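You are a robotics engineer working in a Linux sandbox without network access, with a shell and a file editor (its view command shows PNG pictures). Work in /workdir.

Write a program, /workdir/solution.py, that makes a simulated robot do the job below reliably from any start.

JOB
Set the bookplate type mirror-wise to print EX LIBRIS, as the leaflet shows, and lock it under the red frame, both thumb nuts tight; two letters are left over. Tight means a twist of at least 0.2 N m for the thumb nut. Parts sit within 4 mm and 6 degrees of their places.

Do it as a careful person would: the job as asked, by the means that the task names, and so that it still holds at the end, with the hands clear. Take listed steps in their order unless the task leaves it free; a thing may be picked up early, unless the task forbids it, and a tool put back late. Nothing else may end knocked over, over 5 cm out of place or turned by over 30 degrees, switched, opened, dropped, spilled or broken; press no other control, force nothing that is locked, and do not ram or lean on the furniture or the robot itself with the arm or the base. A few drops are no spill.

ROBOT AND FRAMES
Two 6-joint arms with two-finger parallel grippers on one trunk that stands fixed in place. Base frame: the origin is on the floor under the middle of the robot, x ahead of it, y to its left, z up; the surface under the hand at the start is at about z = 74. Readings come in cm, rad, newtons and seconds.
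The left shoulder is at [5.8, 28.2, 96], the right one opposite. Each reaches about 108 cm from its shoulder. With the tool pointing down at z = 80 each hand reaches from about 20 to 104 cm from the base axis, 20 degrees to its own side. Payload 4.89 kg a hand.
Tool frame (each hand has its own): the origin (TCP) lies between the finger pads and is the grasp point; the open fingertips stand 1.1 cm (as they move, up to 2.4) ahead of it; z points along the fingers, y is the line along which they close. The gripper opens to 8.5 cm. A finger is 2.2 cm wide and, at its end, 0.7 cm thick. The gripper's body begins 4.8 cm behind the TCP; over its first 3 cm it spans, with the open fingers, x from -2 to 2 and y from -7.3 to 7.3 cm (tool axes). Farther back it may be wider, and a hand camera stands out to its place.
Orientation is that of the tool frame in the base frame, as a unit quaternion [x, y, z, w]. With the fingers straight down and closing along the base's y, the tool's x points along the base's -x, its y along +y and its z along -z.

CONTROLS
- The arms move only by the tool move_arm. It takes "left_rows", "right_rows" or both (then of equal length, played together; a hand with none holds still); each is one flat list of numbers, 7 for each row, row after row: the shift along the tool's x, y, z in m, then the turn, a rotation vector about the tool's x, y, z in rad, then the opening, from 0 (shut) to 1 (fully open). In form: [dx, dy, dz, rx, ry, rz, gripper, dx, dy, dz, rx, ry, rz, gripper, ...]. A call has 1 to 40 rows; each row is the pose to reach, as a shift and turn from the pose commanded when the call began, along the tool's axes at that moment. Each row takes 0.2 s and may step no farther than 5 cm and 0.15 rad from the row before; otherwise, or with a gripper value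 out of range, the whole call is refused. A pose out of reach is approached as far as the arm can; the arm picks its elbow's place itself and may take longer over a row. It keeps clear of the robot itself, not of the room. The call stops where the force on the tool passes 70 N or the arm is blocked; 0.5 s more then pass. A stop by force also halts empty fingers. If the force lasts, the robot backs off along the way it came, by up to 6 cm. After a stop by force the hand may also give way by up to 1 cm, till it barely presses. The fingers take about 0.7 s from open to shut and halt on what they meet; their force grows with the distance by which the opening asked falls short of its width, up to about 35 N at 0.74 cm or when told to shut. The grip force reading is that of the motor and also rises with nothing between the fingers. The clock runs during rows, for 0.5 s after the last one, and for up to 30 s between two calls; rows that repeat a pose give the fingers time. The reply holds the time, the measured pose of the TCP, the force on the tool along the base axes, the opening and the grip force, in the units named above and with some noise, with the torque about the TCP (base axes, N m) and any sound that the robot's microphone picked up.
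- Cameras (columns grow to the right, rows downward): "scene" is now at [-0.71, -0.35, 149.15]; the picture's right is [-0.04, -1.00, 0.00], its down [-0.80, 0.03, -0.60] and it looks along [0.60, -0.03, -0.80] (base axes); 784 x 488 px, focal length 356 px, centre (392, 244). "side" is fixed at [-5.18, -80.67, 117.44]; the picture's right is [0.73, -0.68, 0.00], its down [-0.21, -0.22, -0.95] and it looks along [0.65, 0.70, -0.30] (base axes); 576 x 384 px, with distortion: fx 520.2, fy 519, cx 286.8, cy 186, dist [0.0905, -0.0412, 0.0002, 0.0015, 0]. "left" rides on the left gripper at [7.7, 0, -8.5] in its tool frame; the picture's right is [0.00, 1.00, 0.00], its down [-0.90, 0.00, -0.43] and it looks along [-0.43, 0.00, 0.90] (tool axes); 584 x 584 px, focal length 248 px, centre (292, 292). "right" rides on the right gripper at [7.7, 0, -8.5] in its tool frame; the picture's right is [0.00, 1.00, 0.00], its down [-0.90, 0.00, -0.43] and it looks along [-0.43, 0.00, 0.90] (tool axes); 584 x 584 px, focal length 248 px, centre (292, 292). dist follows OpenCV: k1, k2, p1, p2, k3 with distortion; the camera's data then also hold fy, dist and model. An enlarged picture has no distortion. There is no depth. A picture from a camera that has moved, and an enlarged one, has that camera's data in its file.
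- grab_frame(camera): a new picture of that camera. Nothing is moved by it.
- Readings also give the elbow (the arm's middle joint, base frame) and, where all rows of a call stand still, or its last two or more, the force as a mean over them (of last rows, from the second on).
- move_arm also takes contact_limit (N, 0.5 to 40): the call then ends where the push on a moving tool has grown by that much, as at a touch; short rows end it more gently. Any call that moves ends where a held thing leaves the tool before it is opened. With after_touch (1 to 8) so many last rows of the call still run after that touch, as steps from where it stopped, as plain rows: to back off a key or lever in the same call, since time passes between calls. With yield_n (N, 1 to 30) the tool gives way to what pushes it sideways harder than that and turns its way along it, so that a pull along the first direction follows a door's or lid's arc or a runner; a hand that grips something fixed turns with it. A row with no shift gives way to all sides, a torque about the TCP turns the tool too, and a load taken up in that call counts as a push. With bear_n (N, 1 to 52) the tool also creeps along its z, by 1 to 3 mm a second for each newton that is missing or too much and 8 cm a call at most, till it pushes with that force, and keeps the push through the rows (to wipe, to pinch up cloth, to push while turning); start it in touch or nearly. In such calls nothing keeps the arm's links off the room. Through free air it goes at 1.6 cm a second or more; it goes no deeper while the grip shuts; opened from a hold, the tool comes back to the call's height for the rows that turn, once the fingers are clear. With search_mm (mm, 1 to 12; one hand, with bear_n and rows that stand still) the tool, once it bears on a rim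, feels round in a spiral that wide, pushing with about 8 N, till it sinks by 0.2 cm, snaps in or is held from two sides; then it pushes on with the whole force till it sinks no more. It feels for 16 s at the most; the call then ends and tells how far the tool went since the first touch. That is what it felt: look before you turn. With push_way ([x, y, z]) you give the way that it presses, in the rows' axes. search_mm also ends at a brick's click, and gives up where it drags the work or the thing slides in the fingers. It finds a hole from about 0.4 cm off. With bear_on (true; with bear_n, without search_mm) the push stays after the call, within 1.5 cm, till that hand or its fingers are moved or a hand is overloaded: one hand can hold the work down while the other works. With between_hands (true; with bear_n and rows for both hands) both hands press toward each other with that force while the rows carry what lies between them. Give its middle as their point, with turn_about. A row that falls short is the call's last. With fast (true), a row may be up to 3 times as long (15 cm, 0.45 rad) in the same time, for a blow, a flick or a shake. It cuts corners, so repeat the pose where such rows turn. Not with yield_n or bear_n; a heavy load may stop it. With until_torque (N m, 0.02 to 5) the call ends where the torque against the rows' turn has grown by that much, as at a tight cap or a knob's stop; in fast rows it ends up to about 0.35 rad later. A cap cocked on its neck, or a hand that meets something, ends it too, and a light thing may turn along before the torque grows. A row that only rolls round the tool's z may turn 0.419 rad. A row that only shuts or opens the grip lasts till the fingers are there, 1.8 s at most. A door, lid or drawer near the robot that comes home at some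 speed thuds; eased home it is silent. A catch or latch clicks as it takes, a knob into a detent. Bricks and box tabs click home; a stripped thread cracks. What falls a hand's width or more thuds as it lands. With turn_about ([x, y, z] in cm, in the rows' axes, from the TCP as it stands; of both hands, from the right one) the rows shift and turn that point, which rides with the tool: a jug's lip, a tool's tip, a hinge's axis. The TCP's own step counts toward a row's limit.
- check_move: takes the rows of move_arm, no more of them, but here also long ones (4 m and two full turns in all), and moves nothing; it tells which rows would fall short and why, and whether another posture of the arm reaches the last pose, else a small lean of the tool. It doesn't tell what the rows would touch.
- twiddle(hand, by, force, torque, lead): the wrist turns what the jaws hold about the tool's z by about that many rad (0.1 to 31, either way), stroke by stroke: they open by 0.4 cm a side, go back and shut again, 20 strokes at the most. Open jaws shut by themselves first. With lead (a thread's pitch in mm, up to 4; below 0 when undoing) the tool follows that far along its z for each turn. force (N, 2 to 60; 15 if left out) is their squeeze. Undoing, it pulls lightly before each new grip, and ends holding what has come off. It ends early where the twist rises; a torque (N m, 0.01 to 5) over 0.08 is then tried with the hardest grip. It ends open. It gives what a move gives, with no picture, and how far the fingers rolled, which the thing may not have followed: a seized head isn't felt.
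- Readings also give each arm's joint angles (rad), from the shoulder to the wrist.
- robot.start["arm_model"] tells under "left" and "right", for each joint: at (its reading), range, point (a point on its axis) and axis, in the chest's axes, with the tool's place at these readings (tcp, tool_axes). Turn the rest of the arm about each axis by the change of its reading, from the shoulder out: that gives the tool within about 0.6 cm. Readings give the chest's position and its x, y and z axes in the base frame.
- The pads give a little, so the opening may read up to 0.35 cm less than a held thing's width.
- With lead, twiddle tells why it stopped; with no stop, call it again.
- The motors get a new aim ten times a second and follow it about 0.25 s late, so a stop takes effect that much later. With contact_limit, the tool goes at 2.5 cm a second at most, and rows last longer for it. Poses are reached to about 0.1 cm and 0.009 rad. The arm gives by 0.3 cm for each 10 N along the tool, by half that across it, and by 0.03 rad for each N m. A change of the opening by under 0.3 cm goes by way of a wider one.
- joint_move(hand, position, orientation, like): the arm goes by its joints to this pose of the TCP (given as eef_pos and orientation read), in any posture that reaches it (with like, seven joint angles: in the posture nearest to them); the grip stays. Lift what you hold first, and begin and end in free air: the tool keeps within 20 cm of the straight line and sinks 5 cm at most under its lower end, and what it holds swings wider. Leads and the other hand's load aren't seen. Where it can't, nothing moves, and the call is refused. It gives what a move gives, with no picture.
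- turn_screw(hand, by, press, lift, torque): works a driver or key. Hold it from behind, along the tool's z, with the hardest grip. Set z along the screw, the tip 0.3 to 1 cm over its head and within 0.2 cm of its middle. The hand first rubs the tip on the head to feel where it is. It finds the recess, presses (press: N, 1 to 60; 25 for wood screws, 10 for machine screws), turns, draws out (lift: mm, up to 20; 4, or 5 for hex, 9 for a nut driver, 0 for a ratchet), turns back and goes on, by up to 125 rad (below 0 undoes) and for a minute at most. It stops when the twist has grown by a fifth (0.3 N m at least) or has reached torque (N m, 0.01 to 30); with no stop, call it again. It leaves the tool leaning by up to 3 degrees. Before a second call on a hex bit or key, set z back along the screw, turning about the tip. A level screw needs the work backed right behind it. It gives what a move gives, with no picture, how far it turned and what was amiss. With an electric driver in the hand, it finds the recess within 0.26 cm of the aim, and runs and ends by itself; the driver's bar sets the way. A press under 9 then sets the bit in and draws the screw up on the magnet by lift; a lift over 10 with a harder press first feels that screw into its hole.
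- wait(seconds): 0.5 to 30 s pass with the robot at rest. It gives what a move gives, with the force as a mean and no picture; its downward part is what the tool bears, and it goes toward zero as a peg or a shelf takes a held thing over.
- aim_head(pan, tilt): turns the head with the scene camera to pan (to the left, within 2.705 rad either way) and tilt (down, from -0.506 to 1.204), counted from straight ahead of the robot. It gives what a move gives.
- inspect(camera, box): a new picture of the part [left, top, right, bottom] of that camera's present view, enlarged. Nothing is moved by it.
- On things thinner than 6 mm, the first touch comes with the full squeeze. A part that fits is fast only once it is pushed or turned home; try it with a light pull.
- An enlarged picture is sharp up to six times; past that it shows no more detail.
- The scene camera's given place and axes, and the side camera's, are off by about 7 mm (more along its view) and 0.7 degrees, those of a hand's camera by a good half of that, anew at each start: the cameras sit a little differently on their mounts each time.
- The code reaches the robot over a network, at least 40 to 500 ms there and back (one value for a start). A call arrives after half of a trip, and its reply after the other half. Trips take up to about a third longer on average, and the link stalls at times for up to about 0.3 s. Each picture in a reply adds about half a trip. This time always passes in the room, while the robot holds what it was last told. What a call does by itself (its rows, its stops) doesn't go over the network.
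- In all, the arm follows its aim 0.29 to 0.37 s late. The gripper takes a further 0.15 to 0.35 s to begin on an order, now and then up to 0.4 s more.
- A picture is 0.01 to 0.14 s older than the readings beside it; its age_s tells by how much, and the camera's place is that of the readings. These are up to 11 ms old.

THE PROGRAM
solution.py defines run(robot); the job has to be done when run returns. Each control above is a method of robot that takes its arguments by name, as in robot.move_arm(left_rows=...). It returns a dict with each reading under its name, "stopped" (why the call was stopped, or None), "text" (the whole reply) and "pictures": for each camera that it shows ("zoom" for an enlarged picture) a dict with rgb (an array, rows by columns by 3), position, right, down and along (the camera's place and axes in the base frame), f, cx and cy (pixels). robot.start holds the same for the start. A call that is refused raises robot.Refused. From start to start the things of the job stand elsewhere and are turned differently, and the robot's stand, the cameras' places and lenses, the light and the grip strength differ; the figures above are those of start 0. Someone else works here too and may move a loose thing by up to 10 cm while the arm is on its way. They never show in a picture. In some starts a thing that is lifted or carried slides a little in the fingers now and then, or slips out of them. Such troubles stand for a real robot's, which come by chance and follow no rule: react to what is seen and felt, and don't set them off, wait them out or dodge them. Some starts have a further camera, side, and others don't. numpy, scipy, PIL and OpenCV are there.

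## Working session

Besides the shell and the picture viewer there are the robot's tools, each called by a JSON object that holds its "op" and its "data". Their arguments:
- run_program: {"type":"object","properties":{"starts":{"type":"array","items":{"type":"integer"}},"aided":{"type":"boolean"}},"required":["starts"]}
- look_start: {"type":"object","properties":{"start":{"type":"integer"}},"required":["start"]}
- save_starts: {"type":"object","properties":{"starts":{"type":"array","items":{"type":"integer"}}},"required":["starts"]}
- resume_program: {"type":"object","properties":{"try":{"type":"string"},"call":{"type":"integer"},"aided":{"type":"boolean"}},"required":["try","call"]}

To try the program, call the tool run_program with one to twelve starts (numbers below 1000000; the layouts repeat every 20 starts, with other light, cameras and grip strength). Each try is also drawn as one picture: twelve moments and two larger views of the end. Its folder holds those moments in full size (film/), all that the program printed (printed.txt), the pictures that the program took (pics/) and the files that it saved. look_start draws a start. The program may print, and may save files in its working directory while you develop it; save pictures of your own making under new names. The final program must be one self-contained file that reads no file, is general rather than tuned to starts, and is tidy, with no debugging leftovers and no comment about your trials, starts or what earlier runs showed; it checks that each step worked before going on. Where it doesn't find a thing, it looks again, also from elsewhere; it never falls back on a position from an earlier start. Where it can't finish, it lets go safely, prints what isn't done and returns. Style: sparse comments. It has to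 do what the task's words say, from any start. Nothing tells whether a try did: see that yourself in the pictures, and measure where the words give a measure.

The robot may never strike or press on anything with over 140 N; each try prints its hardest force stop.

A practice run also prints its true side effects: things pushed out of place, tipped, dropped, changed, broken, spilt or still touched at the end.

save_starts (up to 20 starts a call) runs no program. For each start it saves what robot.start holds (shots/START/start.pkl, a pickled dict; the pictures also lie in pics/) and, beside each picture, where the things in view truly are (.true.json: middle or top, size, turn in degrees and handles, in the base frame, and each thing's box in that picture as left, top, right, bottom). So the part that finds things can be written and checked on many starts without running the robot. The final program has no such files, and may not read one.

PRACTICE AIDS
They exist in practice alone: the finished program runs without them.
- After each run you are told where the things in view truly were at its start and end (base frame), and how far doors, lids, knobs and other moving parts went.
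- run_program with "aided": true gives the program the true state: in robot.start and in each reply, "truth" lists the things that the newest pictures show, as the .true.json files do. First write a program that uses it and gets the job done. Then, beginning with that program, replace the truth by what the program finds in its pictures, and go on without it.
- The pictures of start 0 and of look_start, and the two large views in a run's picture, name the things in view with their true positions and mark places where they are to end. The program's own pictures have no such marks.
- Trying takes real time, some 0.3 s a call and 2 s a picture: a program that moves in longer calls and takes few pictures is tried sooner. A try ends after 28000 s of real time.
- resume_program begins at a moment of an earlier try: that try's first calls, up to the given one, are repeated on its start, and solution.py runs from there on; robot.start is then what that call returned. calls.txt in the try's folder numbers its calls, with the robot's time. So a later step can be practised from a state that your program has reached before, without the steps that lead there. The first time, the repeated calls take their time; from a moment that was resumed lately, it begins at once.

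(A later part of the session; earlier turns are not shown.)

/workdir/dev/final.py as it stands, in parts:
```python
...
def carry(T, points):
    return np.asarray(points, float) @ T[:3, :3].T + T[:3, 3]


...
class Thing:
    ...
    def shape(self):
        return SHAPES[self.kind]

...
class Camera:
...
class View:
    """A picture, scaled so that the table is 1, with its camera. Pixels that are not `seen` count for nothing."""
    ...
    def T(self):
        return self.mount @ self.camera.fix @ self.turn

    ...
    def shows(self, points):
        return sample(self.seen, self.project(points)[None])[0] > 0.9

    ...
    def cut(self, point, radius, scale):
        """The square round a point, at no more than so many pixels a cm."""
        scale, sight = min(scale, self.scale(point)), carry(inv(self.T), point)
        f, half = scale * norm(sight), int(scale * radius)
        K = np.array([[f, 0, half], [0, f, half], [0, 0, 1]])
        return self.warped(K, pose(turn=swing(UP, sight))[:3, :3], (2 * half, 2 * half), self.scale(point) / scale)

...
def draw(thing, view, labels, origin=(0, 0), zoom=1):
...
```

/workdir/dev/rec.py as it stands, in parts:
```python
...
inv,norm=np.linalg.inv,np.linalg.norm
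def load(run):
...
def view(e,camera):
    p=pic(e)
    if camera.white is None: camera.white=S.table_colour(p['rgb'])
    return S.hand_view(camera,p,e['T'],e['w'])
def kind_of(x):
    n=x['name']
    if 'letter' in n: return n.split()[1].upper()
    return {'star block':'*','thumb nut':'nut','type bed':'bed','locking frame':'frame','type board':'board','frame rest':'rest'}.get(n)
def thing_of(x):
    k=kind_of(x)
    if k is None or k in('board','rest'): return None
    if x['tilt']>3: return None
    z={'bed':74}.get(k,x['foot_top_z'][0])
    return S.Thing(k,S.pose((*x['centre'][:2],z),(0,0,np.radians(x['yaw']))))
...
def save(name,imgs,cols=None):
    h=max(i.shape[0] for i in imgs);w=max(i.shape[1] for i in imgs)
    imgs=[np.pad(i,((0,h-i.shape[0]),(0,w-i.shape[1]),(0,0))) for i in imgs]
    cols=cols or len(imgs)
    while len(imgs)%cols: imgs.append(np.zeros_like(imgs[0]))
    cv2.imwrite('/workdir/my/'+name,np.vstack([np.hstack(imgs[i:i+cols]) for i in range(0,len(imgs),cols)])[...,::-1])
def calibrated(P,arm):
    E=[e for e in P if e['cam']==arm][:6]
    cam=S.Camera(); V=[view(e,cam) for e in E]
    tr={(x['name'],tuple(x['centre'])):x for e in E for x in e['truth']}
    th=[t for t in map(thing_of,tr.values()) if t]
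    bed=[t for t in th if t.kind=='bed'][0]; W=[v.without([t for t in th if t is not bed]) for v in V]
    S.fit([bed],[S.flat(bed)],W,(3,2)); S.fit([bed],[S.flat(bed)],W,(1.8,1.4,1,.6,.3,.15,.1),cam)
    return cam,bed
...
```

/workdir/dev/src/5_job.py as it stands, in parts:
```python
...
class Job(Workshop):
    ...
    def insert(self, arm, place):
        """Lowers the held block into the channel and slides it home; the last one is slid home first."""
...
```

```bash
cd /workdir; cat dev/src/5_job.py; cat dev/src/9_dev.py; cat /tmp/p1.py
```

```text
# ---------------------------------------------------------------- the job

CRUISE = TABLE + 6.6
NUT_TORQUE = 0.3


def require(thing, name):
    if thing is None:
        raise Trouble(f"{name} was not found")
    return thing


class Workshop:
    """What is known of the things on the table, and how the hands find and move them."""

    def __init__(self, robot):
        self.robot, self.arms, self.scene = robot, [Arm(robot, "left"), Arm(robot, "right")], Camera()
        self.bed = self.frame = self.leaflet = self.board = self.rest = None
        self.front, self.back = WORK_AREA[:2]
        self.loose, self.set_count, self.nut_heights = [], 0, {}

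    @property
    def frame_laid(self):
        return self.bed is not None and self.bed.kind == "forme"

    def on_bed(self, kind, x, z):
        return Thing(kind, self.bed.T @ pose((x, 0, z)))

    def slot(self, k):
        """Mirror-wise: the line runs from the right-hand end of the channel to the left."""
        x = CHANNEL_END - sum(WIDTH[letter] for letter in LINE[:k]) - WIDTH[LINE[k]] / 2
        return self.on_bed(LINE[k], x, CHANNEL_FLOOR)

    def goals_for(self, kind):
        """The poses in which the next thing of this kind is to be put on the bed."""
        if kind == "frame":
            return [self.on_bed(kind, 0, BOSS_TOP).T]
        if kind == "nut":
            return [self.on_bed(kind, x, THREAD_START).T @ spin(a)
                    for x in (STUD, -STUD) if x not in self.nut_heights for a in np.arange(12) * PI / 6][:12]
        return [self.slot(k).T for k in range(self.set_count, len(LINE)) if LINE[k] == kind][:1]

    def parts(self, but=None):
        nuts = [self.on_bed("nut", x, z) for x, z in self.nut_heights.items()]
        parts = [*self.loose, *map(self.slot, range(self.set_count)), self.frame, *nuts]
        return [part for part in parts if part and part is not but]

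    def room(self, but=None):
        return Room(list(filter(None, [self.bed, self.leaflet, self.board, self.rest])) + self.parts(but), self.back)

    def level_at(self, point):
        """The height of what a thing there would stand on."""
        x, y, _ = np.abs(carry(inv(self.bed.T), point))
        if self.frame_laid and x < 11.4 and y < 2.5:
            return TABLE + FRAME_TOP
        if x < CHANNEL_END and y < 1.0:
            return TABLE + CHANNEL_FLOOR
        slabs = [(thing.T @ thing.shape.boxes[0][0], thing.shape.boxes[0][1])
                 for thing in (self.board, self.rest, self.bed, self.frame) if thing]
        return max([TABLE] + [T[2, 3] + half[2] for T, half in slabs if (np.abs(carry(inv(T), point)) < half)[:2].all()])

    # ---- moving about

    def travel(self, arm, goal, opening=None):
        """Up, across and down, with a detour if something is in the way."""
        room, opening = self.room(arm.load), arm.width if arm.load else opening or arm.width

        def raised(T, height):
            balls = arm.balls(T, opening, loaded=True)
            return shifted(T, UP * max(height - (balls[:, 2] - balls[:, 3]).min(), 0))

        for detour, height in itertools.product((0, 8, -8, 16, -16, 26), CRUISE + np.array([0, 2.5, 7])):
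            first, last = raised(arm.T, height), raised(goal, height)
            corners = [first, shifted(first, (-detour, 0, 0)), shifted(last, (-detour, 0, 0)), last]
            way = [raised(T, height) for A, B in zip(corners, corners[1:]) for T in arm.steps(A, B)]
            if all(room.admits(arm, T, opening, loaded=True, slack=0.3) for T in way[1:]):
                if not arm.load and abs(opening - arm.width) > 0.2:
                    arm.play(arm.steps(arm.T, first))
                    arm.opening = opening
                stopped = arm.move(first, first, *way, last)
                if not stopped and np.greater(apart(arm.T, goal), (0.3, 0.02)).any():
                    stopped = arm.move(goal)
                if stopped or np.greater(apart(arm.T, goal), (0.6, 0.05)).any():
                    raise Trouble(f"the {arm.name} arm did not get to its place")
                return
        raise Trouble(f"there is no free way for the {arm.name} arm")

    def park(self, arm):
        if apart(arm.T, arm.home)[0] > 2:
            self.travel(arm, arm.home)

    def take_turn(self, arm):
        for other in self.arms:
            if other is not arm:
                self.park(other)
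        return arm

    def arm_for(self, thing, goals):
        """The arm that reaches the thing and, if it can be, its goal; the left one for the type, where both do."""
        def stretch(arm):
            return [max(np.hypot(*arm.wrist(np.r_[T[:2, 3], CRUISE + 4], -UP)[2]), 79.5) for T in [thing.T] + goals[:1]]

        return min(self.arms[::-1] if self.set_count == len(LINE) else self.arms, key=stretch)

    def hover(self, arm, point, roll, height=11, opening=None):
        """Goes to a free pose, rolled about so, from which the hand's camera looks steeply down on the point."""
        room, above, opening = self.room(), np.r_[point[:2], TABLE + height], opening or min(arm.width, 6)
        options = itertools.product(np.arange(-2.5, 2.6, 0.25), (3, 7, 11, 15, 20))
        for turn, offset in sorted(options, key=lambda option: abs(option[0] - roll) + 0.1 * option[1]):
            T = arm.posed(above, -UP, turn) @ pose((offset - EYE[0], 0, 0))
            if room.admits(arm, T, opening):
                return self.travel(arm, T, opening)
        raise Trouble("there is no free place to look from")

    # ---- looking

    def calibrate(self, arm):
        """Finds how the hand's camera sits on its mount, and the bed's exact place, from several views of the bed."""
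        room, views = self.room(), []
        for yaw, tilt, distance, aside in ((0, 0.3, 24, 11), (0, 0.3, 24, -11), (1.3, 0.1, 24, 0), (0, -0.3, 26, 0),
                                           (-1.3, 0.1, 24, 0), (0, 0, 19, 0)):
            sight = pose(-EYE - distance * EYE_AXES[2])
            options = [shifted(spin(yaw * ease) @ pose(turn=(0, tilt - lean, 0)) @ DOWN @ sight,
                               self.bed.centre + (-back, aside, 0))
                       for back in (0, 5, 10) for lean in (0, 0.25) for ease in (1, 0.6)]
            for T in itertools.islice((T for T in options if room.admits(arm, T, 6)), 1):
                self.travel(arm, T, 5)
                views.append(arm.look())
        bed, arm.camera.fix = Thing("bed", self.bed.T), np.eye(4)
        fit([bed], [flat(bed)], views, (3, 2))
        shares = fit([bed], [flat(bed)], views, (1.8, 1.4, 1, 0.6, 0.3, 0.15, 0.1), arm.camera)
        if (shares > 0.6).sum() < 4:
            raise Trouble(f"the {arm.name} camera could not be calibrated on the bed")
        self.bed, arm.camera.calibrated = bed, True

    def scene_views(self):
        """The scene camera's plain view, and a map of the table from enlarged pictures."""
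        for arm in self.arms:
            self.park(arm)
        whole = self.robot.grab_frame(camera="scene")["pictures"]["scene"]
        to_pixels, tiles = lens(whole) @ inv(mount_of(whole))[:3], []
        for xs, ys in itertools.product(((23, 61), (57, 100)), ((-62, -15), (-19, 26), (22, 70))):
            u = np.array(list(itertools.product(xs, ys, (TABLE, TABLE + 4), [1]))) @ to_pixels.T
            u = np.clip(u[:, :2] / u[:, 2:], 0, whole["rgb"].shape[1::-1]).astype(int)
            tiles.append(self.robot.inspect(camera="scene", box=u.min(0).tolist() + u.max(0).tolist())["pictures"]["zoom"])
        table = table_map(self.scene, tiles, 14)
        return view_of(self.scene, whole), table

    def survey(self):
        """Finds everything with the scene camera; the first time, all cameras are calibrated on the bed."""
        whole, view = self.scene_views()
        self.leaflet = require(find_leaflet(whole), "the leaflet")
        view = view.without([self.leaflet])
        if not self.scene.calibrated:
            rough = self.bed = require(find_flat("bed", view), "the type bed")
            for arm in self.arms:
                self.calibrate(self.take_turn(arm))
            self.scene.fix = inv(view.mount) @ self.bed.T @ inv(rough.T) @ view.T @ inv(view.turn)
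            fit([self.bed], [FIXED], [view], (0.6, 0.4, 0.3, 0.2, 0.1, 0.1), self.scene)
            self.scene.calibrated, self.leaflet = True, find_leaflet(whole) or self.leaflet
        self.front, self.back = find_front_edge(view), self.leaflet.T[0, 3] + 14.5
        self.frame = None if self.frame_laid else find_flat("frame", view, TABLE + BATTEN_TOP)
        self.follow_bed(view)
        bare = view.without(self.parts())
        self.board = follow(self.board, "board", bare)
        self.rest = follow(self.rest, "rest", bare.without([self.board] if self.board else []))
        if self.rest and self.frame and carry(inv(self.rest.T), self.frame.centre)[1] < 0:
            self.rest.T = self.rest.T @ spin(PI)
        self.loose = [thing for thing in self.loose if thing.bottom < self.level_at(thing.centre) + 1.3 and refitted(
            thing, view.cut(thing.centre, 4.5, 14).without(self.parts(thing), thing)).quality > 0.65]
        self.discover(view)

    def follow_bed(self, view):
        """Finds the bed again; which end is which shows by the letters that are set."""
        line = [Thing("face " + slot.kind, inv(self.bed.T) @ slot.T) for slot in map(self.slot, range(self.set_count))]
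        bed = require(follow(self.bed, self.bed.kind, view.without(self.parts())), "the type bed")
        if bed is not self.bed:
            self.bed = Thing(bed.kind, max((bed.T, bed.T @ spin(PI)), key=lambda T: sum(
                agreement(Thing(face.kind, T @ face.T), view)[0] for face in line)))

    def discover(self, view):
        """Adds the blocks and nuts that the view shows and that are not yet known."""
        for colour, middle in ((WOOD, 1.4), (BRASS, 0.8)):
            for pixel in blobs(view.without(self.parts() + [self.leaflet]), colour):
                level = self.level_at(view.ground(pixel, TABLE + middle + 0.8))
                place = view.ground(pixel, level + middle)
                if self.front < place[0] < self.back - 1.5:
                    thing = recognise(colour, place, level, [view.cut(place, 5, 24).without(self.parts())])
                    if thing.quality > 0.45 and all(norm(thing.centre - part.centre) > 1.2 for part in self.loose):
                        self.loose.append(thing)

    def search(self, name):
        """Looks over the table with the hands for a thing that the scene camera does not show."""
        known, had_frame = len(self.loose), self.frame
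        for y, x in itertools.product((40, 15, -10, -35), (self.back - 20, self.front + 18)):
            arm = self.take_turn(self.arms[y < 0])
            self.hover(arm, np.array([x, y]), 1.5 * arm.side, height=20, opening=FULL_OPENING)
            view = arm.look()
            if not (self.frame or self.frame_laid):
                self.frame = find_flat("frame", view.without([self.leaflet]), TABLE + 1)
            self.discover(view)
            if len(self.loose) > known or self.frame is not had_frame:
                return
        raise Trouble(f"{name} was not found")

    def examine(self, arm, thing, views):
        """Takes one more view of a thing and corrects what is known of it and of what lies near; returns the quality."""
        view = arm.look(thing.centre, thing.shape.radius + 5)
        views.append(view.without(self.parts(thing), thing))
        if thing.kind == "frame":
            slide([thing], views[-1].cut(thing.centre, 18, 6), 5 if len(views) == 1 else 0)
            fit([thing], [FREE * (1, 1, 1, 0.2, 0.2, 1)], views, (2, 1.5, 1, 0.6, 0.3, 0.15))
        else:
            found = recognise(thing.shape.colours[0], thing.centre, self.level_at(thing.centre), views, thing)
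            thing.kind, thing.T, thing.scores = found.kind, found.T, found.scores
            view = view.cut(thing.centre, 8, 20)
            for other in filter(None, [*self.loose, self.board, self.rest]):
                if other is not thing and norm(other.centre - thing.centre) < other.shape.radius + 5:
                    fit([other], [0.1 * flat(other)], [view.without(self.parts(other), other)], (0.6, 0.4, 0.2))
        return min(judged(thing, [view.cut(thing.centre, thing.shape.radius + 1.5, 24)]).quality for view in views)

    def visit(self, thing):
        """Goes to look closely at a thing; returns the arm and its views."""
        goals = self.goals_for(thing.kind)
        arm, views = self.take_turn(self.arm_for(thing, goals)), []
        plan = self.straight_plan(arm, thing, goals)
        roll, height = arm.roll(plan[0].tool) if plan else 0, 16 if thing.kind == "frame" else 11
        for turn in (roll, roll - np.copysign(1.5, roll)):
            self.hover(arm, thing.centre, turn, height)
            quality = self.examine(arm, thing, views)
            if not 0.3 < quality < 0.78:
                break
        if quality < 0.6:
            self.forget(thing)
        return arm, views

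    def forget(self, thing):
        self.loose = [other for other in self.loose if other is not thing]
        raise Trouble("a part is not where it was")

    # ---- handling

    def clear_spots(self, arm, thing):
        """Places on the bare table, near the thing and the bed, where there is room to put it down."""
        room = self.room(thing)
        spots = np.array([(x, y, TABLE + 0.5) for x in np.arange(max(self.front + 10, 38), self.back - 20, 2.5)
                          for y in np.arange(-35, 36, 2.5)])
        space = room.distances(spots) - thing.shape.radius
        cost = (norm(spots - thing.centre, axis=1) + norm(spots - self.bed.centre, axis=1)
                + 8 * np.maximum(10 - space, 0) + 2 * np.maximum(-arm.side * spots[:, 1], 0) + 1000 * (space < 3))
        return [spots[k] for k in np.argsort(cost)[:40:5] if space[k] > 3]

    def straight_plan(self, arm, thing, goals):
        return setting_grip(arm, thing, goals, self.room(thing), Room([self.leaflet], self.back))

    def turning_plan(self, arm, thing):
        grip = turning_grip(arm, thing, self.clear_spots(arm, thing), self.room(thing), stances(thing.kind))
        return grip and (grip, None)

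    def move_away(self, thing):
        arm, views = self.visit(thing)
        self.pick(arm, thing, [], views)

    def make_room(self, thing):
        """Moves away the nearest neighbour that can be gripped; the letters that are left over stay where they are."""
        for other in sorted(self.loose, key=lambda other: norm(other.centre - thing.centre)):
            near = other is not thing and norm(other.centre - thing.centre) < thing.shape.radius + 4
            if near and other.kind not in SPARE and self.turning_plan(self.arm_for(other, []), other):
                return self.move_away(other)
        raise Trouble("there is no way to grip a part")

    def pick(self, arm, thing, goals, views):
        """Takes hold of a thing and returns its goal. If it cannot go straight there, it is only made handier."""
< truncated lines 274-375 >
...e that puts it there."""
        above = shifted(self.bed.T @ place, UP * (CRUISE - TABLE - place[2, 3]))
        aside *= -np.sign(self.bed.T[0, 1])
        self.travel(arm, shifted(above, aside * self.bed.T[:3, 1]) @ inv(arm.hold))
        self.regard_load(arm)
        self.check_bed(arm)
        seat = self.bed.T @ place @ inv(arm.hold)
        if not self.room(arm.load).admits(arm, seat, arm.width, slack=0.1):
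            raise Trouble("a part has slid too far in the fingers")
        return seat

    def block_for(self, letter):
        """The block that has this letter when each block is given a different one of those that are left."""
        blocks, letters = [thing for thing in self.loose if thing.kind != "nut"], LINE[self.set_count:] + SPARE
        table = np.reshape([block.scores[x] + block.quality for block in blocks for x in letters], (-1, len(letters)))
        chosen = [blocks[i] for i, j in zip(*linear_sum_assignment(table, maximize=True)) if letters[j] == letter]
        return min(chosen, key=lambda block: (block.kind != letter, block.tilt > 0.5, block.centre[1]), default=None)

    def strays(self):
        """Loose things that lie on the bed, from the free end of the channel on."""
        places = [(carry(inv(self.bed.T), thing.centre), thing) for thing in self.loose]
        return [thing for (x, y, _), thing in sorted(places, key=lambda p: p[0][0]) if abs(x) < 12 and abs(y) < 3.8]

    def clear_bed(self):
        thing = self.strays()[0]
        arm, views = self.visit(thing)
        if thing in self.strays():
            self.pick(arm, thing, [], views)

    def set_block(self):
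        slot = self.slot(self.set_count)
        block = self.block_for(slot.kind)
        if block:
            arm, views = self.visit(block)
            if self.block_for(slot.kind) is not block:
                return
        if not block or block.tilt < 0.6 and block.scores[slot.kind] < -0.5:
            return self.search(f"the block {slot.kind}")
        if self.pick(arm, block, [slot.T] if block.kind == slot.kind else [], views) is None:
            return
        if not any(self.insert(arm, inv(self.bed.T) @ self.slot(self.set_count).T) for _ in range(4)):
            raise Trouble(f"the block {slot.kind} does not go into the channel")
        self.loose.remove(arm.release())
        self.set_count += 1
        if self.set_count < len(LINE):
            self.travel(arm, shifted(arm.T, 6 * UP))
        else:
            crosswise = arm.roll(arm.T) - np.copysign(PI / 2, arm.roll(arm.T))
            self.hover(arm, self.bed.centre, crosswise, height=14)
        self.check_bed(arm)
        self.check_line(arm)

    def insert(self, arm, place):
        """Lowers the held block into the channel and slides it home; the last one is slid home first."""
        seat = self.bring(arm, place)
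        along, across, depth = self.bed.T[:3, 0], self.bed.T[:3, 1], BED_TOP - CHANNEL_FLOOR + 0.25
        mouth = shifted(seat, depth * UP - 0.45 * along)
        arm.move(shifted(mouth, 3 * UP))
        if arm.feel(mouth, 6) > 0.3:
            return False
        arm.align(mouth)

        def slide_home():
            return arm.press(shifted(arm.T, along * (0.3 + along @ (seat - arm.T)[:3, 3])), 5, 0.05, 0.38)

        def sink():
            floor = shifted(arm.T, UP * (seat - arm.T)[2, 3])
            if arm.feel(floor, 12, 0.12) > 0.2:
                arm.rock(0.12 * across)
            return (arm.T - seat)[2, 3] < 0.25

        return slide_home() and sink() if self.set_count == len(LINE) - 1 else sink() and slide_home()

    def lower_onto_stud(self, arm, place, tolerance, aside=0.0):
        seat = self.bring(arm, place, aside)
        mouth = shifted(seat, UP * (STUD_TOP + 0.3 - place[2, 3]))
        arm.move(shifted(mouth, UP))
        if not arm.press(mouth, 6, 0.4, 0.3):
            return False
        arm.align(mouth)
        if not arm.press(shifted(seat, -0.2 * UP), 5, 0.15, 0.2 + tolerance):
            arm.play([arm.T] * 2, bear_n=6, search_mm=3)
            arm.feel(shifted(arm.T, UP * ((seat - arm.T)[2, 3] - 0.2)), 8, step=0.15)
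        return (arm.T - seat)[2, 3] < tolerance

    def lay_frame(self):
        if not self.frame:
            return self.search("the frame")
        arm, views = self.visit(self.frame)
        if not self.frame_sits(self.frame):
            if self.pick(arm, self.frame, self.goals_for("frame"), views) is None:
                return
            if not any(self.lower_onto_stud(arm, pose((0, 0, BOSS_TOP)), 0.4, aside=5) for _ in range(3)):
                raise Trouble("the frame does not go onto the studs")
            arm.release()
            self.travel(arm, shifted(arm.T, 8 * UP))
            if self.examine(arm, self.frame, []) < 0.6 or not self.frame_sits(self.frame):
                raise Trouble("the frame does not sit on its bosses")
        self.bed, self.frame = Thing("forme", self.bed.T), None
        self.check_bed(arm)

    def frame_sits(self, frame):
        holes = carry(inv(self.bed.T) @ frame.T, [(STUD, 0, 0.3), (-STUD, 0, 0.3)])
        return (np.abs(np.abs(holes) - (STUD, 0, BOSS_TOP + 0.3)) < (0.6, 0.4, 0.55)).all()

    def start_nut(self):
        x = next(x for x in (STUD, -STUD) if x not in self.nut_heights)
        nuts = [thing for thing in self.loose if thing.kind == "nut"]
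        if not nuts:
            return self.search("a thumb nut")
        nut = min(nuts, key=lambda nut: norm(nut.centre - self.bed.centre))
        arm, views = self.visit(nut)
        goal = self.pick(arm, nut, self.goals_for("nut"), views)
        if goal is None:
            return
        place = pose((x, 0, THREAD_START), (0, 0, heading(inv(self.bed.T) @ goal)))
        if not any(self.lower_onto_stud(arm, place, 0.25) for _ in range(3)):
            raise Trouble("a thumb nut does not go onto its stud")
        self.loose.remove(arm.release())
        self.nut_heights[x] = THREAD_START

    def tighten_nut(self):
        x = next(x for x in self.nut_heights if x not in self.tight)
        nut = self.on_bed("nut", x, self.nut_heights[x])
        arm = self.take_turn(self.arm_for(nut, []))
        position = carry(self.bed.T, (x, 0, FRAME_TOP + 0.62 + fingertip(2.7)))
        if norm((arm.T[:3, 3] - position)[:2]) > 0.4:
            self.travel(arm, arm.posed(position + APPROACH * UP, -UP, 0), 3.8)
        if arm.feel(arm.posed(position, -UP, arm.roll(arm.T)), 6) > 0.3:
            raise Trouble("the fingers met something at a thumb nut")
        for _ in range(6):
            arm.align(arm.posed(position, -UP, arm.roll(arm.T)))
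            reply = self.robot.twiddle(hand=arm.name, by=31, torque=NUT_TORQUE, lead=1)
            arm.read(reply)
            arm.opening = arm.width
            if reply["stopped"]:
                break
        self.nut_heights[x] = FRAME_TOP
        self.travel(arm, shifted(arm.T, 6 * UP))
        view = self.check_bed(arm)
        nut = self.on_bed("nut", x, FRAME_TOP)
        part = view.cut(nut.centre, 3.5, 24)
        fit([nut], [np.r_[0.03, 0.03, 1, FIXED[3:]]], [part], (0.8, 0.5, 0.3, 0.15))
        self.nut_heights[x] = nut.bottom - TABLE
        if judged(nut, [part]).quality < 0.45:
            del self.nut_heights[x]
            raise Trouble("a thumb nut is not on its stud")
        if "torque" not in (reply["stopped"] or "") or self.nut_heights[x] > FRAME_TOP + 0.25:
            raise Trouble("a thumb nut is not down and tight")
        self.tight.add(x)

    def step(self):
        holding = [arm for arm in self.arms if arm.load]
        if holding:
            self.put_aside(holding[0])
        elif not self.surveyed:
            self.survey()
            self.surveyed = True
        elif self.strays() and not self.frame_laid:
            self.clear_bed()
        elif self.set_count < len(LINE):
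            self.set_block()
        elif not self.frame_laid:
            self.lay_frame()
        elif len(self.tight) < len(self.nut_heights):
            self.tighten_nut()
        else:
            self.start_nut()

    def left_to_do(self):
        items = ((self.set_count < len(LINE), f"letters {LINE[self.set_count:]} are not set"),
                 (not self.frame_laid, "the frame is not on"),
                 (len(self.tight) < 2, f"{2 - len(self.tight)} thumb nut(s) not tight"))
        return [text for open_item, text in items if open_item]

    def withdraw(self):
        for arm in self.arms:
            with contextlib.suppress(Trouble, self.robot.Refused):
                if arm.load:
                    self.put_aside(arm)
            with contextlib.suppress(Trouble, self.robot.Refused):
                if arm.load:
                    arm.feel(shifted(arm.T, UP * (TABLE - arm.load.bottom)), 4)
                    arm.release()
            with contextlib.suppress(Trouble, self.robot.Refused):
                self.park(arm)


def run(robot):
    job, troubles = Job(robot), 0
    for _ in range(70):
        if not job.left_to_do() or troubles > 12:
            break
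        try:
            job.step()
        except (Trouble, robot.Refused) as trouble:
            print(f"Looking again: {trouble}")
            job.surveyed, troubles = False, troubles + 1
    job.withdraw()
    print("Not done: " + "; ".join(job.left_to_do()) if job.left_to_do() else "The forme is set and locked.")


# ---- dev only
import pickle as _pickle, time as _time, traceback as _tb
np.set_printoptions(suppress=True, precision=2, linewidth=200)
_LOG = open("dev.txt", "w"); _REC = []; _ST = {"t": 0, "depth": 0, "job": None, "truth": None, "pic": 0}
def note(*a):
    _LOG.write("%4.0f %s%s\n" % (_ST["t"], " " * _ST["depth"], " ".join(str(x) for x in a))); _LOG.flush()
def _d(x):
    if isinstance(x, Thing): return "%s@%s tilt%.0f yaw%.1f q%.2f" % (x.kind, x.centre, np.degrees(x.tilt), np.degrees(heading(x.T)), x.quality)
    if isinstance(x, Arm): return x.name[0]
    if isinstance(x, np.ndarray) and x.shape == (4, 4): return "T%s" % x[:3, 3]
    if isinstance(x, (float, np.floating)): return "%.2f" % x
    if isinstance(x, (bool, np.bool_, int, str)): return str(x)
    return ""
class _Proxy:
    def __init__(s, r): s._r = r; s.start = r.start; s.Refused = r.Refused; s.n = 0
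    def __getattr__(s, name):
        def call(**k):
            s.n += 1
            try: r = getattr(s._r, name)(**k)
            except s.Refused as e: note("REFUSED", name, e); raise
            _ST["t"] = r.get("t", _ST["t"]); _ST["last"] = r; _ST["n"] = s.n
            if r.get("truth"): _ST["truth"] = r["truth"]
            rec = {x: r[x] for x in r if x not in ("pictures",)}
            rec["pictures"] = {c: {**p, "rgb": cv2.imencode(".png", p["rgb"])[1]} for c, p in (r.get("pictures") or {}).items()}
            _REC.append((name, k, rec))
            if name == "twiddle" or "search_mm" in k: note(name, r["stopped"], r.get("fingers rolled"), [r[h + "_eef_pos"] for h in ("right",)], r["right_joint angles"][-1], r["text"][-250:].replace("\n", "|") if "search_mm" in k else "")
            elif r.get("stopped") and "contact_limit" not in k: note("STOP", name, r["stopped"])
            return r
        return call
def _trace(cls, name, after=None, before=False):
    f = getattr(cls, name)
    def g(self, *a, **k):
        if before: note(">", name, "#%d" % _ST.get("n", 0), *[_d(x) for x in a])
        _ST["depth"] += 1
        try: r = f(self, *a, **k)
        except Trouble as e:
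            if name == "step": note("TROUBLE", e)
            raise
        finally: _ST["depth"] -= 1
        if after: after(self, r, *a)
        return r
    setattr(cls, name, g)
def _err(t):
    T = [x for x in _ST["truth"] or [] if any(w in x["name"] for w in (("bed",) if t.kind in ("bed", "forme") else ("locking",) if t.kind == "frame" else ("block", "nut")))]
    if not T: return ""
    x = min(T, key=lambda x: norm(np.array(x["centre"]) - t.centre))
    return "| true %s err%s tilt%s yaw%s" % (x["name"].replace("letter ", "")[:6], t.centre - x["centre"], x["tilt"], x["yaw"])
_trace(Job, "step")
_trace(Arm, "rock", lambda s, r, way: note("rock", s.T[:3, 3], _ST["last"][s.name + "_force"]))
for _n in ("survey", "search", "set_block", "lay_frame", "start_nut", "tighten_nut", "clear_bed", "put_aside", "pick"): _trace(Job, _n, before=True)
_trace(Job, "survey", lambda s, r: note("found", " ".join("%s(%d,%d,%d|%.2f)" % (t.kind, *t.centre[:2], np.degrees(t.tilt), t.quality) for t in [s.bed, s.frame, s.board, s.rest, *s.loose] if t), "front", s.front, "back %.1f" % s.back))
_trace(Job, "calibrate", lambda s, r, arm: note("cal", arm.name, arm.camera.fix[:3, 3], turn_of(arm.camera.fix) * 57.3, _d(s.bed), _err(s.bed)))
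_trace(Job, "examine", lambda s, r, arm, t, v: note("exam%d" % len(v), "#%d" % _ST["n"], "%.2f" % r, _d(t), _err(t)))
def _hold(s, r, arm):
    D = inv(_ST["hold"]) @ arm.hold; note("hold", "#%d" % _ST["n"], D[:3, 3], turn_of(D) * 57.3, "w", arm.width, "q%.2f" % arm.load.quality, _err(arm.load))
_trace(Job, "regard_load", _hold)
_f = Job.regard_load
def _rl(s, arm): _ST["hold"] = arm.hold; return _f(s, arm)
Job.regard_load = _rl
_judged = judged
def judged(thing, views):
    r = _judged(thing, views); job = _ST["job"]
    if _ST.get("chk") is not None and thing.kind.startswith("face"):
        D = min((inv(job.slot(k).T) @ thing.T for k in range(job.set_count)), key=lambda D: norm(D[:3, 3]))
        _ST["chk"].append("%s%+.2f%+.2f%+.0f|%.2f" % (thing.kind[-1], D[0, 3], D[1, 3], heading(D) * 57.3, r.quality))
    elif _ST.get("chk") is not None:
        D = inv(job.bed.T) @ thing.T; _ST["chk"].append("%s%s%s|%.2f" % (thing.kind, D[:3, 3], turn_of(D) * 57.3, r.quality))
    return r
def _checked(name):
    f = getattr(Job, name)
    def g(s, *a):
        _ST["chk"] = []
        try: return f(s, *a)
        finally: note(name, "#%d" % _ST["n"], *_ST["chk"]); _ST["chk"] = None
    setattr(Job, name, g)
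_checked("check_bed"); _checked("check_line")
_trace(Job, "tighten_nut", lambda s, r: note("nuts", s.nut_heights))
_trace(Arm, "feel", lambda s, r, goal, force, *a: note("feel%d" % force, "short %.2f" % r, (s.T - goal)[:3, 3], "F", _ST["last"][s.name + "_force"], "stop" if _ST["last"]["stopped"] else ""))
_trace(Arm, "align", lambda s, r, goal: note("align", (s.T - goal)[:3, 3], "%.2f" % (57.3 * apart(s.T, goal)[1])))
_init = Job.__init__
def _i(s, r): _init(s, r); _ST["job"] = s
Job.__init__ = _i
_run = run
def run(robot):
    t0 = _time.time()
    try: _run(_Proxy(robot))
    except Exception: note(_tb.format_exc()); print(_tb.format_exc()[-600:])
    finally:
        _pickle.dump(({k: v for k, v in robot.start.items()}, _REC), open("rec.pkl", "wb")); print("t", _ST["t"], "real", round(_time.time() - t0))
def edit(p,*pairs):
    s=open('/workdir/dev/src/'+p).read()
    for a,b in pairs:
        assert s.count(a)==1,(p,s.count(a),a)
        s=s.replace(a,b)
    open('/workdir/dev/src/'+p,'w').write(s)
```

```bash
cd /workdir; sed -n 268,380p dev/src/5_job.py; cat dev/rec.py; cat /tmp/t6.py; cat /tmp/t1.py
```

```text
            if near and other.kind not in SPARE and self.turning_plan(self.arm_for(other, []), other):
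                return self.move_away(other)
        raise Trouble("there is no way to grip a part")

    def pick(self, arm, thing, goals, views):
        """Takes hold of a thing and returns its goal. If it cannot go straight there, it is only made handier."""
        for second_look in (True, False):
            plan = self.straight_plan(arm, thing, goals) or self.turning_plan(arm, thing)
            if not plan:
                return self.make_room(thing)
            grip, goal = plan
            above = backed(grip.tool, APPROACH)
            if np.greater(apart(arm.T, above), (0.4, 0.15)).any() or abs(arm.width - grip.opening) > 0.3:
                self.travel(arm, above, grip.opening)
            kind = thing.kind
            if second_look and self.examine(arm, thing, views) < 0.6:
                self.forget(thing)
            goals = goals if thing.kind == kind else []
        if arm.feel(grip.tool, 6) > 0.3:
            raise Trouble("the fingers met something on their way down")
        arm.align(grip.tool)
        arm.set_fingers(0)
        if not -0.5 < arm.width - grip.width < 0.35:
            arm.release()
            raise Trouble("a grip missed")
        arm.load, arm.hold, arm.held_width = thing, inv(grip.tool) @ grip.thing, arm.width
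        if goal is None:
            self.put_aside(arm)
        return goal

    def regard_load(self, arm):
        """Measures how the held thing sits in the fingers, between which it may slide and turn."""
        load = arm.load
        view = arm.look(load.centre, load.shape.radius + 1).cut(load.centre, 1.5 * load.shape.radius, 36)
        view = view.without(self.parts(load), load)
        closing = np.abs(arm.hold[1, :3]) > 0.7
        freedom = np.r_[np.where(closing, 0.05, 0.5), np.where(closing, 0.3, 0.006)]
        fit([load], [freedom], [view], (0.9, 0.6, 0.4, 0.25, 0.15, 0.1))
        if judged(load, [view]).quality < 0.6:
            raise Trouble("the part in the fingers cannot be made out")
        arm.hold = inv(arm.T) @ load.T

    def landing(self, arm, spots, gap=0.3):
        """Where to put the held thing: upright if the hand can turn it so, and ready for the next grip."""
        kind, room, goals = arm.load.kind, self.room(arm.load), self.goals_for(arm.load.kind)

        def ready(T):
            thing = Thing(kind, shifted(T @ arm.hold, -gap * UP))
            taker = self.arm_for(thing, goals)
            if thing.tilt > 0.1:
                return turning_grip(taker, thing, spots, room, stances(kind)[:1 if thing.tilt < 3 else -1])
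            return not goals or setting_grip(taker, thing, goals, room, Room([self.leaflet], self.back))

        for _, face in stances(kind):
            poses = list(itertools.islice(landings(arm, kind, arm.hold, arm.width, face, spots, room, gap), 48))
            if poses:
                return next(filter(ready, poses), poses[0])
        raise Trouble("there is no room to put a part down")

    def put_aside(self, arm):
        """Puts the held thing down on the bare table."""
        spots = self.clear_spots(arm, arm.load)
        for measure in (True, False):
            goal = self.landing(arm, spots)
            if apart(arm.T, goal)[0] > 3.5 or apart(arm.T, goal)[1] > 0.3:
                self.travel(arm, shifted(goal, 2.5 * UP))
            if measure:
                with contextlib.suppress(Trouble):
                    self.regard_load(arm)
        if arm.press(shifted(goal, 0.3 * UP), 4, 0.4, 0.3):
            arm.press(shifted(goal, -0.45 * UP), 3, 0.1, 0.35)
        arm.release()
        arm.move(backed(arm.T, APPROACH))


class Job(Workshop):
    """The steps of the leaflet."""

    def __init__(self, robot):
        super().__init__(robot)
        self.tight, self.surveyed = set(), False

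    def check_bed(self, arm):
        """Follows the bed with the hand's camera; returns the view."""
        view = arm.look()
        bed, bare = Thing(self.bed.kind, self.bed.T), view.without(self.parts())
        fit([bed], [0.2 * flat(bed)], [bare], (0.8, 0.4, 0.2, 0.12))
        if judged(bed, [bare]).quality < 0.5:
            raise Trouble("the bed is not where it was")
        self.bed = bed
        return view

    def check_line(self, arm):
        """Checks the letters, a doubtful one also from close by; from a faulty one on they count as loose again."""
        slots = [self.slot(k) for k in range(self.set_count)]
        first, last = slots[0].centre, slots[-1].centre
        view = arm.look((first + last) / 2, norm(last - first) / 2 + 3)
        for k, slot in enumerate(slots):
            if looks_wrong(slot, view):
                self.hover(arm, slot.centre, arm.roll(arm.T), height=12)
                if looks_wrong(slot, arm.look(slot.centre, 3.5)):
                    for block in slots[k:]:
                        block.scores = {letter: -2.0 * (letter != block.kind) for letter in WIDTH}
                    self.loose, self.set_count = self.loose + slots[k:], k
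                    raise Trouble(f"letter {k + 1} of the line is not in its place")

    def bring(self, arm, place, aside=0.0):
        """Carries the load over its place, given in the bed's frame; returns the tool pose that puts it there."""
        above = shifted(self.bed.T @ place, UP * (CRUISE - TABLE - place[2, 3]))
        aside *= -np.sign(self.bed.T[0, 1])
        self.travel(arm, shifted(above, aside * self.bed.T[:3, 1]) @ inv(arm.hold))
        self.regard_load(arm)
        self.check_bed(arm)
import pickle, sys, importlib.util, numpy as np, cv2
from scipy.spatial.transform import Rotation
spec=importlib.util.spec_from_file_location("S","/workdir/dev/final.py"); S=importlib.util.module_from_spec(spec); spec.loader.exec_module(S)
np.set_printoptions(suppress=True,precision=2,linewidth=200)
inv,norm=np.linalg.inv,np.linalg.norm
def load(run):
    start,R=pickle.load(open(f'/workdir/runs/{run}/rec.pkl','rb'))
    out=[];last=start
    for i,(n,k,r) in enumerate(R):
        if 'left_eef_pos' in r: last=r
        for c,p in r['pictures'].items():
            cam=k['camera']
            e=dict(n=i+1,call=n,cam=cam,pic=p,truth=r.get('truth'),t=last.get('t'))
            if cam in('left','right'):
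                e['T']=S.pose(last[cam+'_eef_pos'],Rotation.from_quat(last[cam+'_orientation']).as_rotvec()); e['w']=last[cam+'_grip_width']
            out.append(e)
    return start,R,out
def pic(e): return {**e['pic'],'rgb':cv2.imdecode(e['pic']['rgb'],1)}
def view(e,camera):
    p=pic(e)
    if camera.white is None: camera.white=S.table_colour(p['rgb'])
    return S.hand_view(camera,p,e['T'],e['w'])
def kind_of(x):
    n=x['name']
    if 'letter' in n: return n.split()[1].upper()
    return {'star block':'*','thumb nut':'nut','type bed':'bed','locking frame':'frame','type board':'board','frame rest':'rest'}.get(n)
def thing_of(x):
    k=kind_of(x)
    if k is None or k in('board','rest'): return None
    if x['tilt']>3: return None
    z={'bed':74}.get(k,x['foot_top_z'][0])
    return S.Thing(k,S.pose((*x['centre'][:2],z),(0,0,np.radians(x['yaw']))))
def overlay(v,things,zoom=1):
    img=cv2.resize(np.clip(v.light*170,0,255).astype(np.uint8),None,fx=zoom,fy=zoom,interpolation=cv2.INTER_CUBIC)
    img[cv2.resize(v.seen,None,fx=zoom,fy=zoom)<0.5]//=2
    for t in things:
        sh=t.shape; sight=S.carry(inv(t.T),v.T[:3,3])-sh.points
        keep=(sight*sh.face_a).sum(1)*(sight*sh.face_b).sum(1)<0
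        for u in (v.project(sh.points[keep],t.T)+0.5)*zoom-0.5:
            cv2.circle(img,tuple(np.int32(np.round(u*16))),8,(0,255,255),-1,cv2.LINE_AA,4)
    return img
def save(name,imgs,cols=None):
    h=max(i.shape[0] for i in imgs);w=max(i.shape[1] for i in imgs)
    imgs=[np.pad(i,((0,h-i.shape[0]),(0,w-i.shape[1]),(0,0))) for i in imgs]
    cols=cols or len(imgs)
    while len(imgs)%cols: imgs.append(np.zeros_like(imgs[0]))
    cv2.imwrite('/workdir/my/'+name,np.vstack([np.hstack(imgs[i:i+cols]) for i in range(0,len(imgs),cols)])[...,::-1])
def calibrated(P,arm):
    E=[e for e in P if e['cam']==arm][:6]
    cam=S.Camera(); V=[view(e,cam) for e in E]
    tr={(x['name'],tuple(x['centre'])):x for e in E for x in e['truth']}
    th=[t for t in map(thing_of,tr.values()) if t]
    bed=[t for t in th if t.kind=='bed'][0]; W=[v.without([t for t in th if t is not bed]) for v in V]
    S.fit([bed],[S.flat(bed)],W,(3,2)); S.fit([bed],[S.flat(bed)],W,(1.8,1.4,1,.6,.3,.15,.1),cam)
    return cam,bed
def at(P,n): return [e for e in P if e['n']==n][0]
import sys; sys.path.insert(0,'/workdir/dev')
from rec import *
D=pickle.load(open('/tmp/holds.pkl','rb'))
V=[S.View(S.Camera(),d[5],d[6],d[7],d[8]) for d in D]
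for sx,rot in ((.5,.3),(.06,.3),(.03,.3),(.015,.3),(.03,.03)):
    E={}
    for d,v in zip(D,V):
        t=S.Thing(d[2],d[3].copy()); S.fit([t],[np.array([sx,.05,.5,.006,rot,.006])],[v],(0.9,0.6,0.4,0.25,0.15,0.1))
        q=S.judged(t,[v]).quality; e=d[9][:3,:3].T@(t.centre-d[4]); E.setdefault(d[2] if len(d[2])>1 or d[2]=='*' else 'blk',[]).append((*e,q))
    for k,e in E.items():
        e=np.array(e); print(sx,rot,k,len(e),'mean',e[:,:3].mean(0),'sd',e[:,:3].std(0),'max',np.abs(e[:,:3]).max(0),'q',np.sort(e[:,3])[:3])
import sys; sys.path.insert(0,'/workdir/dev')
from rec import *
C=pickle.load(open('/tmp/nutcrops.pkl','rb'))
patch=S.patch
def make(rule):
    def colour_evidence(light):
        def all_of(*terms): return np.clip(np.minimum.reduce(terms), -1, 1).astype(np.float32)
        r, g, b = cv2.split(cv2.GaussianBlur(light, (0, 0), 0.6))
        grey = (r + g + b) / 3
        paleness = cv2.GaussianBlur(2 * g - r - b + 0.037 * grey, (0, 0), 1.0) / (grey + 0.02) / 0.015
        warm = patch(r - b, grey, 0.3)
        stroke = (0.62 - grey / (cv2.morphologyEx(grey, cv2.MORPH_CLOSE, np.ones((9, 9))) + 1e-3)) / 0.1
        ink = np.maximum.reduce([stroke, (0.2 - grey) / 0.04, np.minimum(-warm, (0.45 - grey) / 0.08)])
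        brass = all_of(*rule(r,g,b,grey))
        red = all_of(patch(r - g, grey, 0.55), (0.35 * grey - g + b) / 0.03)
        plain = -cv2.dilate(np.maximum(brass, red), np.ones((5, 5)))
        return {S.WOOD: all_of(warm, paleness, plain, -ink), S.INK: all_of(ink), S.BRASS: all_of(brass, -ink), S.RED: red, S.BROWN: all_of(warm, -paleness, plain),
            S.STEEL: (0.72 - grey) / 0.2 - 2 * np.clip(warm + 1, 0, 2), S.PAPER: 6 * (cv2.morphologyEx(grey, cv2.MORPH_CLOSE, np.ones((5, 5))) - 1)}
    return colour_evidence
RULES={'old':lambda r,g,b,y:(patch(g-b,y,.55),(.7*y-r+g)/.03),
 'y16':lambda r,g,b,y:(patch(2*g-r-b,y,.16),),
 'y13':lambda r,g,b,y:(patch(2*g-r-b,y,.13),),
 'gb4':lambda r,g,b,y:(patch(g-b,y,.4),(.7*y-r+g)/.03),
 'mix':lambda r,g,b,y:(patch(1.5*g-.5*r-b,y,.28),(.7*y-r+g)/.03),
 'mix25':lambda r,g,b,y:(patch(1.5*g-.5*r-b,y,.25),(.7*y-r+g)/.03),
}
if __name__=='__main__':
  for name,rule in RULES.items():
    S.colour_evidence=make(rule); Q=[];E=[]
    for run,n,light,seen,T,K,TT in C:
        v=S.View(S.Camera(),T,K,light,seen); t=S.Thing('nut',TT.copy())
        if S.agreement(t,v)[1]<4: continue
        S.fit([t],[S.flat(t,.02)],[v],(.6,.35,.2)); Q.append(S.judged(t,[v]).quality); E.append(norm(t.T[:2,3]-TT[:2,3]))
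    print(name,len(Q),np.percentile(Q,[0,1,3,10,25,50,90]),np.percentile(E,[50,90,99]))
```

```bash
cd /workdir; ls runs | tr '\n' ' '; ls runs/010_start76; grep -n "TROUBLE" runs/010_*/dev.txt | cut -c1-150; df -h /workdir | tail -1
```

```text
002_start0 003_start0 004_start0 005_start0 006_start0 007_start24 007_start25 007_start27 007_start32 007_start37 007_start38 008_start40 008_start42 008_start44 008_start47 009_start40 009_start41 009_start44 009_start45 009_start48 009_start52 009_start58 009_start59 010_start41 010_start44 010_start52 010_start63 010_start66 010_start69 010_start70 010_start71 010_start73 010_start74 010_start75 010_start76 calls.txt
dev.txt
film
film.png
pics
printed.txt
rec.pkl
solution.py
runs/010_start44/dev.txt:40: 268  TROUBLE a part slipped out of the fingers
runs/010_start52/dev.txt:106: 472  TROUBLE a part slipped out of the fingers
runs/010_start66/dev.txt:168: 661  TROUBLE a part slipped out of the fingers
runs/010_start66/dev.txt:174: 678  TROUBLE there is no way to grip a part
runs/010_start66/dev.txt:180: 697  TROUBLE there is no way to grip a part
runs/010_start66/dev.txt:186: 714  TROUBLE there is no way to grip a part
runs/010_start66/dev.txt:192: 733  TROUBLE there is no way to grip a part
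runs/010_start66/dev.txt:198: 751  TROUBLE there is no way to grip a part
runs/010_start66/dev.txt:204: 769  TROUBLE there is no way to grip a part
runs/010_start66/dev.txt:210: 788  TROUBLE there is no way to grip a part
runs/010_start66/dev.txt:216: 807  TROUBLE there is no way to grip a part
runs/010_start66/dev.txt:222: 824  TROUBLE there is no way to grip a part
runs/010_start66/dev.txt:228: 843  TROUBLE there is no way to grip a part
runs/010_start66/dev.txt:234: 861  TROUBLE there is no way to grip a part
runs/010_start66/dev.txt:240: 878  TROUBLE there is no way to grip a part
runs/010_start69/dev.txt:107: 431  TROUBLE a part is not where it was
runs/010_start70/dev.txt:12: 152  TROUBLE a part slipped out of the fingers
runs/010_start70/dev.txt:64: 365  TROUBLE a part slipped out of the fingers
runs/010_start70/dev.txt:73: 415  TROUBLE the part in the fingers cannot be made out
runs/010_start70/dev.txt:139: 671  TROUBLE a part is not where it was
runs/010_start71/dev.txt:12: 140  TROUBLE a part slipped out of the fingers
runs/010_start71/dev.txt:70: 336  TROUBLE a part has slid too far in the fingers
runs/010_start71/dev.txt:85: 391  TROUBLE a part has slid too far in the fingers
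runs/010_start71/dev.txt:103: 452  TROUBLE a part has slid too far in the fingers
runs/010_start73/dev.txt:57: 273  TROUBLE the block X does not go into the channel
runs/010_start76/dev.txt:147: 595  TROUBLE the part in the fingers cannot be made out
runs/010_start76/dev.txt:149: 595  TROUBLE there is no room to put a part down
runs/010_start76/dev.txt:151: 595  TROUBLE there is no room to put a part down
runs/010_start76/dev.txt:153: 595  TROUBLE there is no room to put a part down
runs/010_start76/dev.txt:155: 595  TROUBLE there is no room to put a part down
runs/010_start76/dev.txt:157: 595  TROUBLE there is no room to put a part down
runs/010_start76/dev.txt:159: 595  TROUBLE there is no room to put a part down
runs/010_start76/dev.txt:161: 595  TROUBLE there is no room to put a part down
runs/010_start76/dev.txt:163: 595  TROUBLE there is no room to put a part down
runs/010_start76/dev.txt:165: 595  TROUBLE there is no room to put a part down
runs/010_start76/dev.txt:167: 595  TROUBLE there is no room to put a part down
runs/010_start76/dev.txt:169: 595  TROUBLE there is no room to put a part down
runs/010_start76/dev.txt:171: 595  TROUBLE there is no room to put a part down
/dev/vda        252G  5.1G   77G   7% /
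```

```bash
cd /workdir; export OMP_NUM_THREADS=1 OPENBLAS_NUM_THREADS=1; cat > /tmp/a1.py <<'E'
import sys,glob,re,os; sys.path.insert(0,'/workdir/dev')
from rec import *
# crops: frame in hand pictures (with truth), board in hand pictures
out=[]
for run in sorted(os.listdir('runs')):
    if run<'008' or not os.path.exists(f'runs/{run}/rec.pkl'): continue
    try:
        st,R,P=load(run); cams={a:calibrated(P,a)[0] for a in('left','right')}
    except Exception as ex: print(run,ex); continue
    for e in P:
        if e['cam']=='scene' or not e['truth']: continue
        for x in e['truth']:
            if kind_of(x)=='frame' and x['tilt']<3:
                v=view(e,cams[e['cam']]); t=thing_of(x)
                if norm(t.centre-v.T[:3,3])<24 and v.shows(S.carry(t.T,t.shape.corners)).mean()>0.3:
                    c=v.cut(t.centre,17,12)
                    out.append((run,e['n'],c.light.astype(np.float16),c.seen.astype(np.float16),c.T,c.K,t.T))
    print(run,len(out),flush=True)
pickle.dump(out,open('/tmp/framecrops.pkl','wb'))
E
timeout 570 python /tmp/a1.py
```

```text
008_start40 list index out of range
008_start42 5
008_start44 9
008_start47 17
009_start40 27
009_start41 27
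009_start44 36
009_start45 45
009_start48 55
009_start52 55
009_start58 65
009_start59 73
010_start41 82
010_start44 92
010_start52 101
010_start63 110
010_start66 112
010_start69 121
010_start70 131
010_start71 141
010_start73 151
010_start74 162
010_start75 172
010_start76 174
```

```bash
cd /workdir; export OMP_NUM_THREADS=1 OPENBLAS_NUM_THREADS=1; cat > /tmp/a2.py <<'E'
import sys; sys.path.insert(0,'/workdir/dev')
from rec import *
C=pickle.load(open('/tmp/framecrops.pkl','rb'))
rows=[]
for run,n,light,seen,T,K,TT in C:
    v=S.View(S.Camera(),T,K,light.astype(np.float32),seen.astype(np.float32)); t=S.Thing('frame',TT.copy())
    lab=np.zeros(v.seen.shape,np.uint8); S.draw(t,v,lab)
    m=(cv2.erode(lab,np.ones((7,7)))>0)&(v.seen>0.9)
    if m.sum()<200: continue
    r,g,b=cv2.split(cv2.GaussianBlur(v.light,(0,0),.6)); y=(r+g+b)/3
    a=((r-g)/(y+.02))[m]; h=((g-b)/(r-g+1e-3))[m]
    rows.append((np.median(a),run,n,np.percentile(a,[10,50,90]),np.percentile(h,[10,50,90]),np.median(y[m]),v))
rows.sort(key=lambda r:r[0])
for r in rows[:14]+rows[-3:]: print(*r[1:6])
print(np.percentile([r[4][1] for r in rows],[0,10,50,90,100]))
save('a2.png',[cv2.resize(np.clip(r[6].light*170,0,255).astype(np.uint8),(400,400)) for r in rows[:8]],4)
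E
python /tmp/a2.py
```

```text
010_start75 372 [0.31 0.62 1.05] [0.   0.05 2.22] 0.47899157
008_start44 200 [0.61 0.64 0.74] [0.   0.01 0.03] 0.7174267
009_start40 508 [0.32 0.64 1.07] [-0.    0.05  2.15] 0.5512781
009_start40 509 [0.32 0.65 1.04] [0.   0.05 2.13] 0.5176354
010_start73 511 [0.29 0.66 0.87] [0.   0.03 2.34] 0.6046325
010_start75 398 [0.3  0.66 0.92] [0.01 0.04 2.34] 0.5796157
009_start48 414 [0.29 0.66 0.94] [0.   0.04 2.38] 0.52823067
010_start69 438 [0.32 0.67 1.09] [-0.01  0.05  2.13] 0.5018796
010_start52 555 [0.43 0.67 1.09] [0.01 0.04 0.49] 0.5886017
009_start58 444 [0.33 0.68 1.  ] [-0.01  0.04  2.06] 0.663548
010_start74 412 [0.32 0.69 1.  ] [0.01 0.03 2.1 ] 0.6711118
010_start74 61 [0.66 0.69 0.75] [0.01 0.02 0.03] 0.72396743
010_start74 54 [0.67 0.69 0.75] [0.01 0.02 0.03] 0.71422946
010_start73 485 [0.38 0.7  1.14] [0.01 0.05 0.79] 0.46195197
009_start40 475 [0.35 1.02 1.16] [0.03 0.06 1.78] 0.38520592
010_start71 501 [0.34 1.04 1.1 ] [0.03 0.06 1.8 ] 0.45439157
010_start41 366 [0.37 1.07 1.17] [0.05 0.07 1.9 ] 0.42667747
[0.01 0.02 0.03 0.05 0.07]
```

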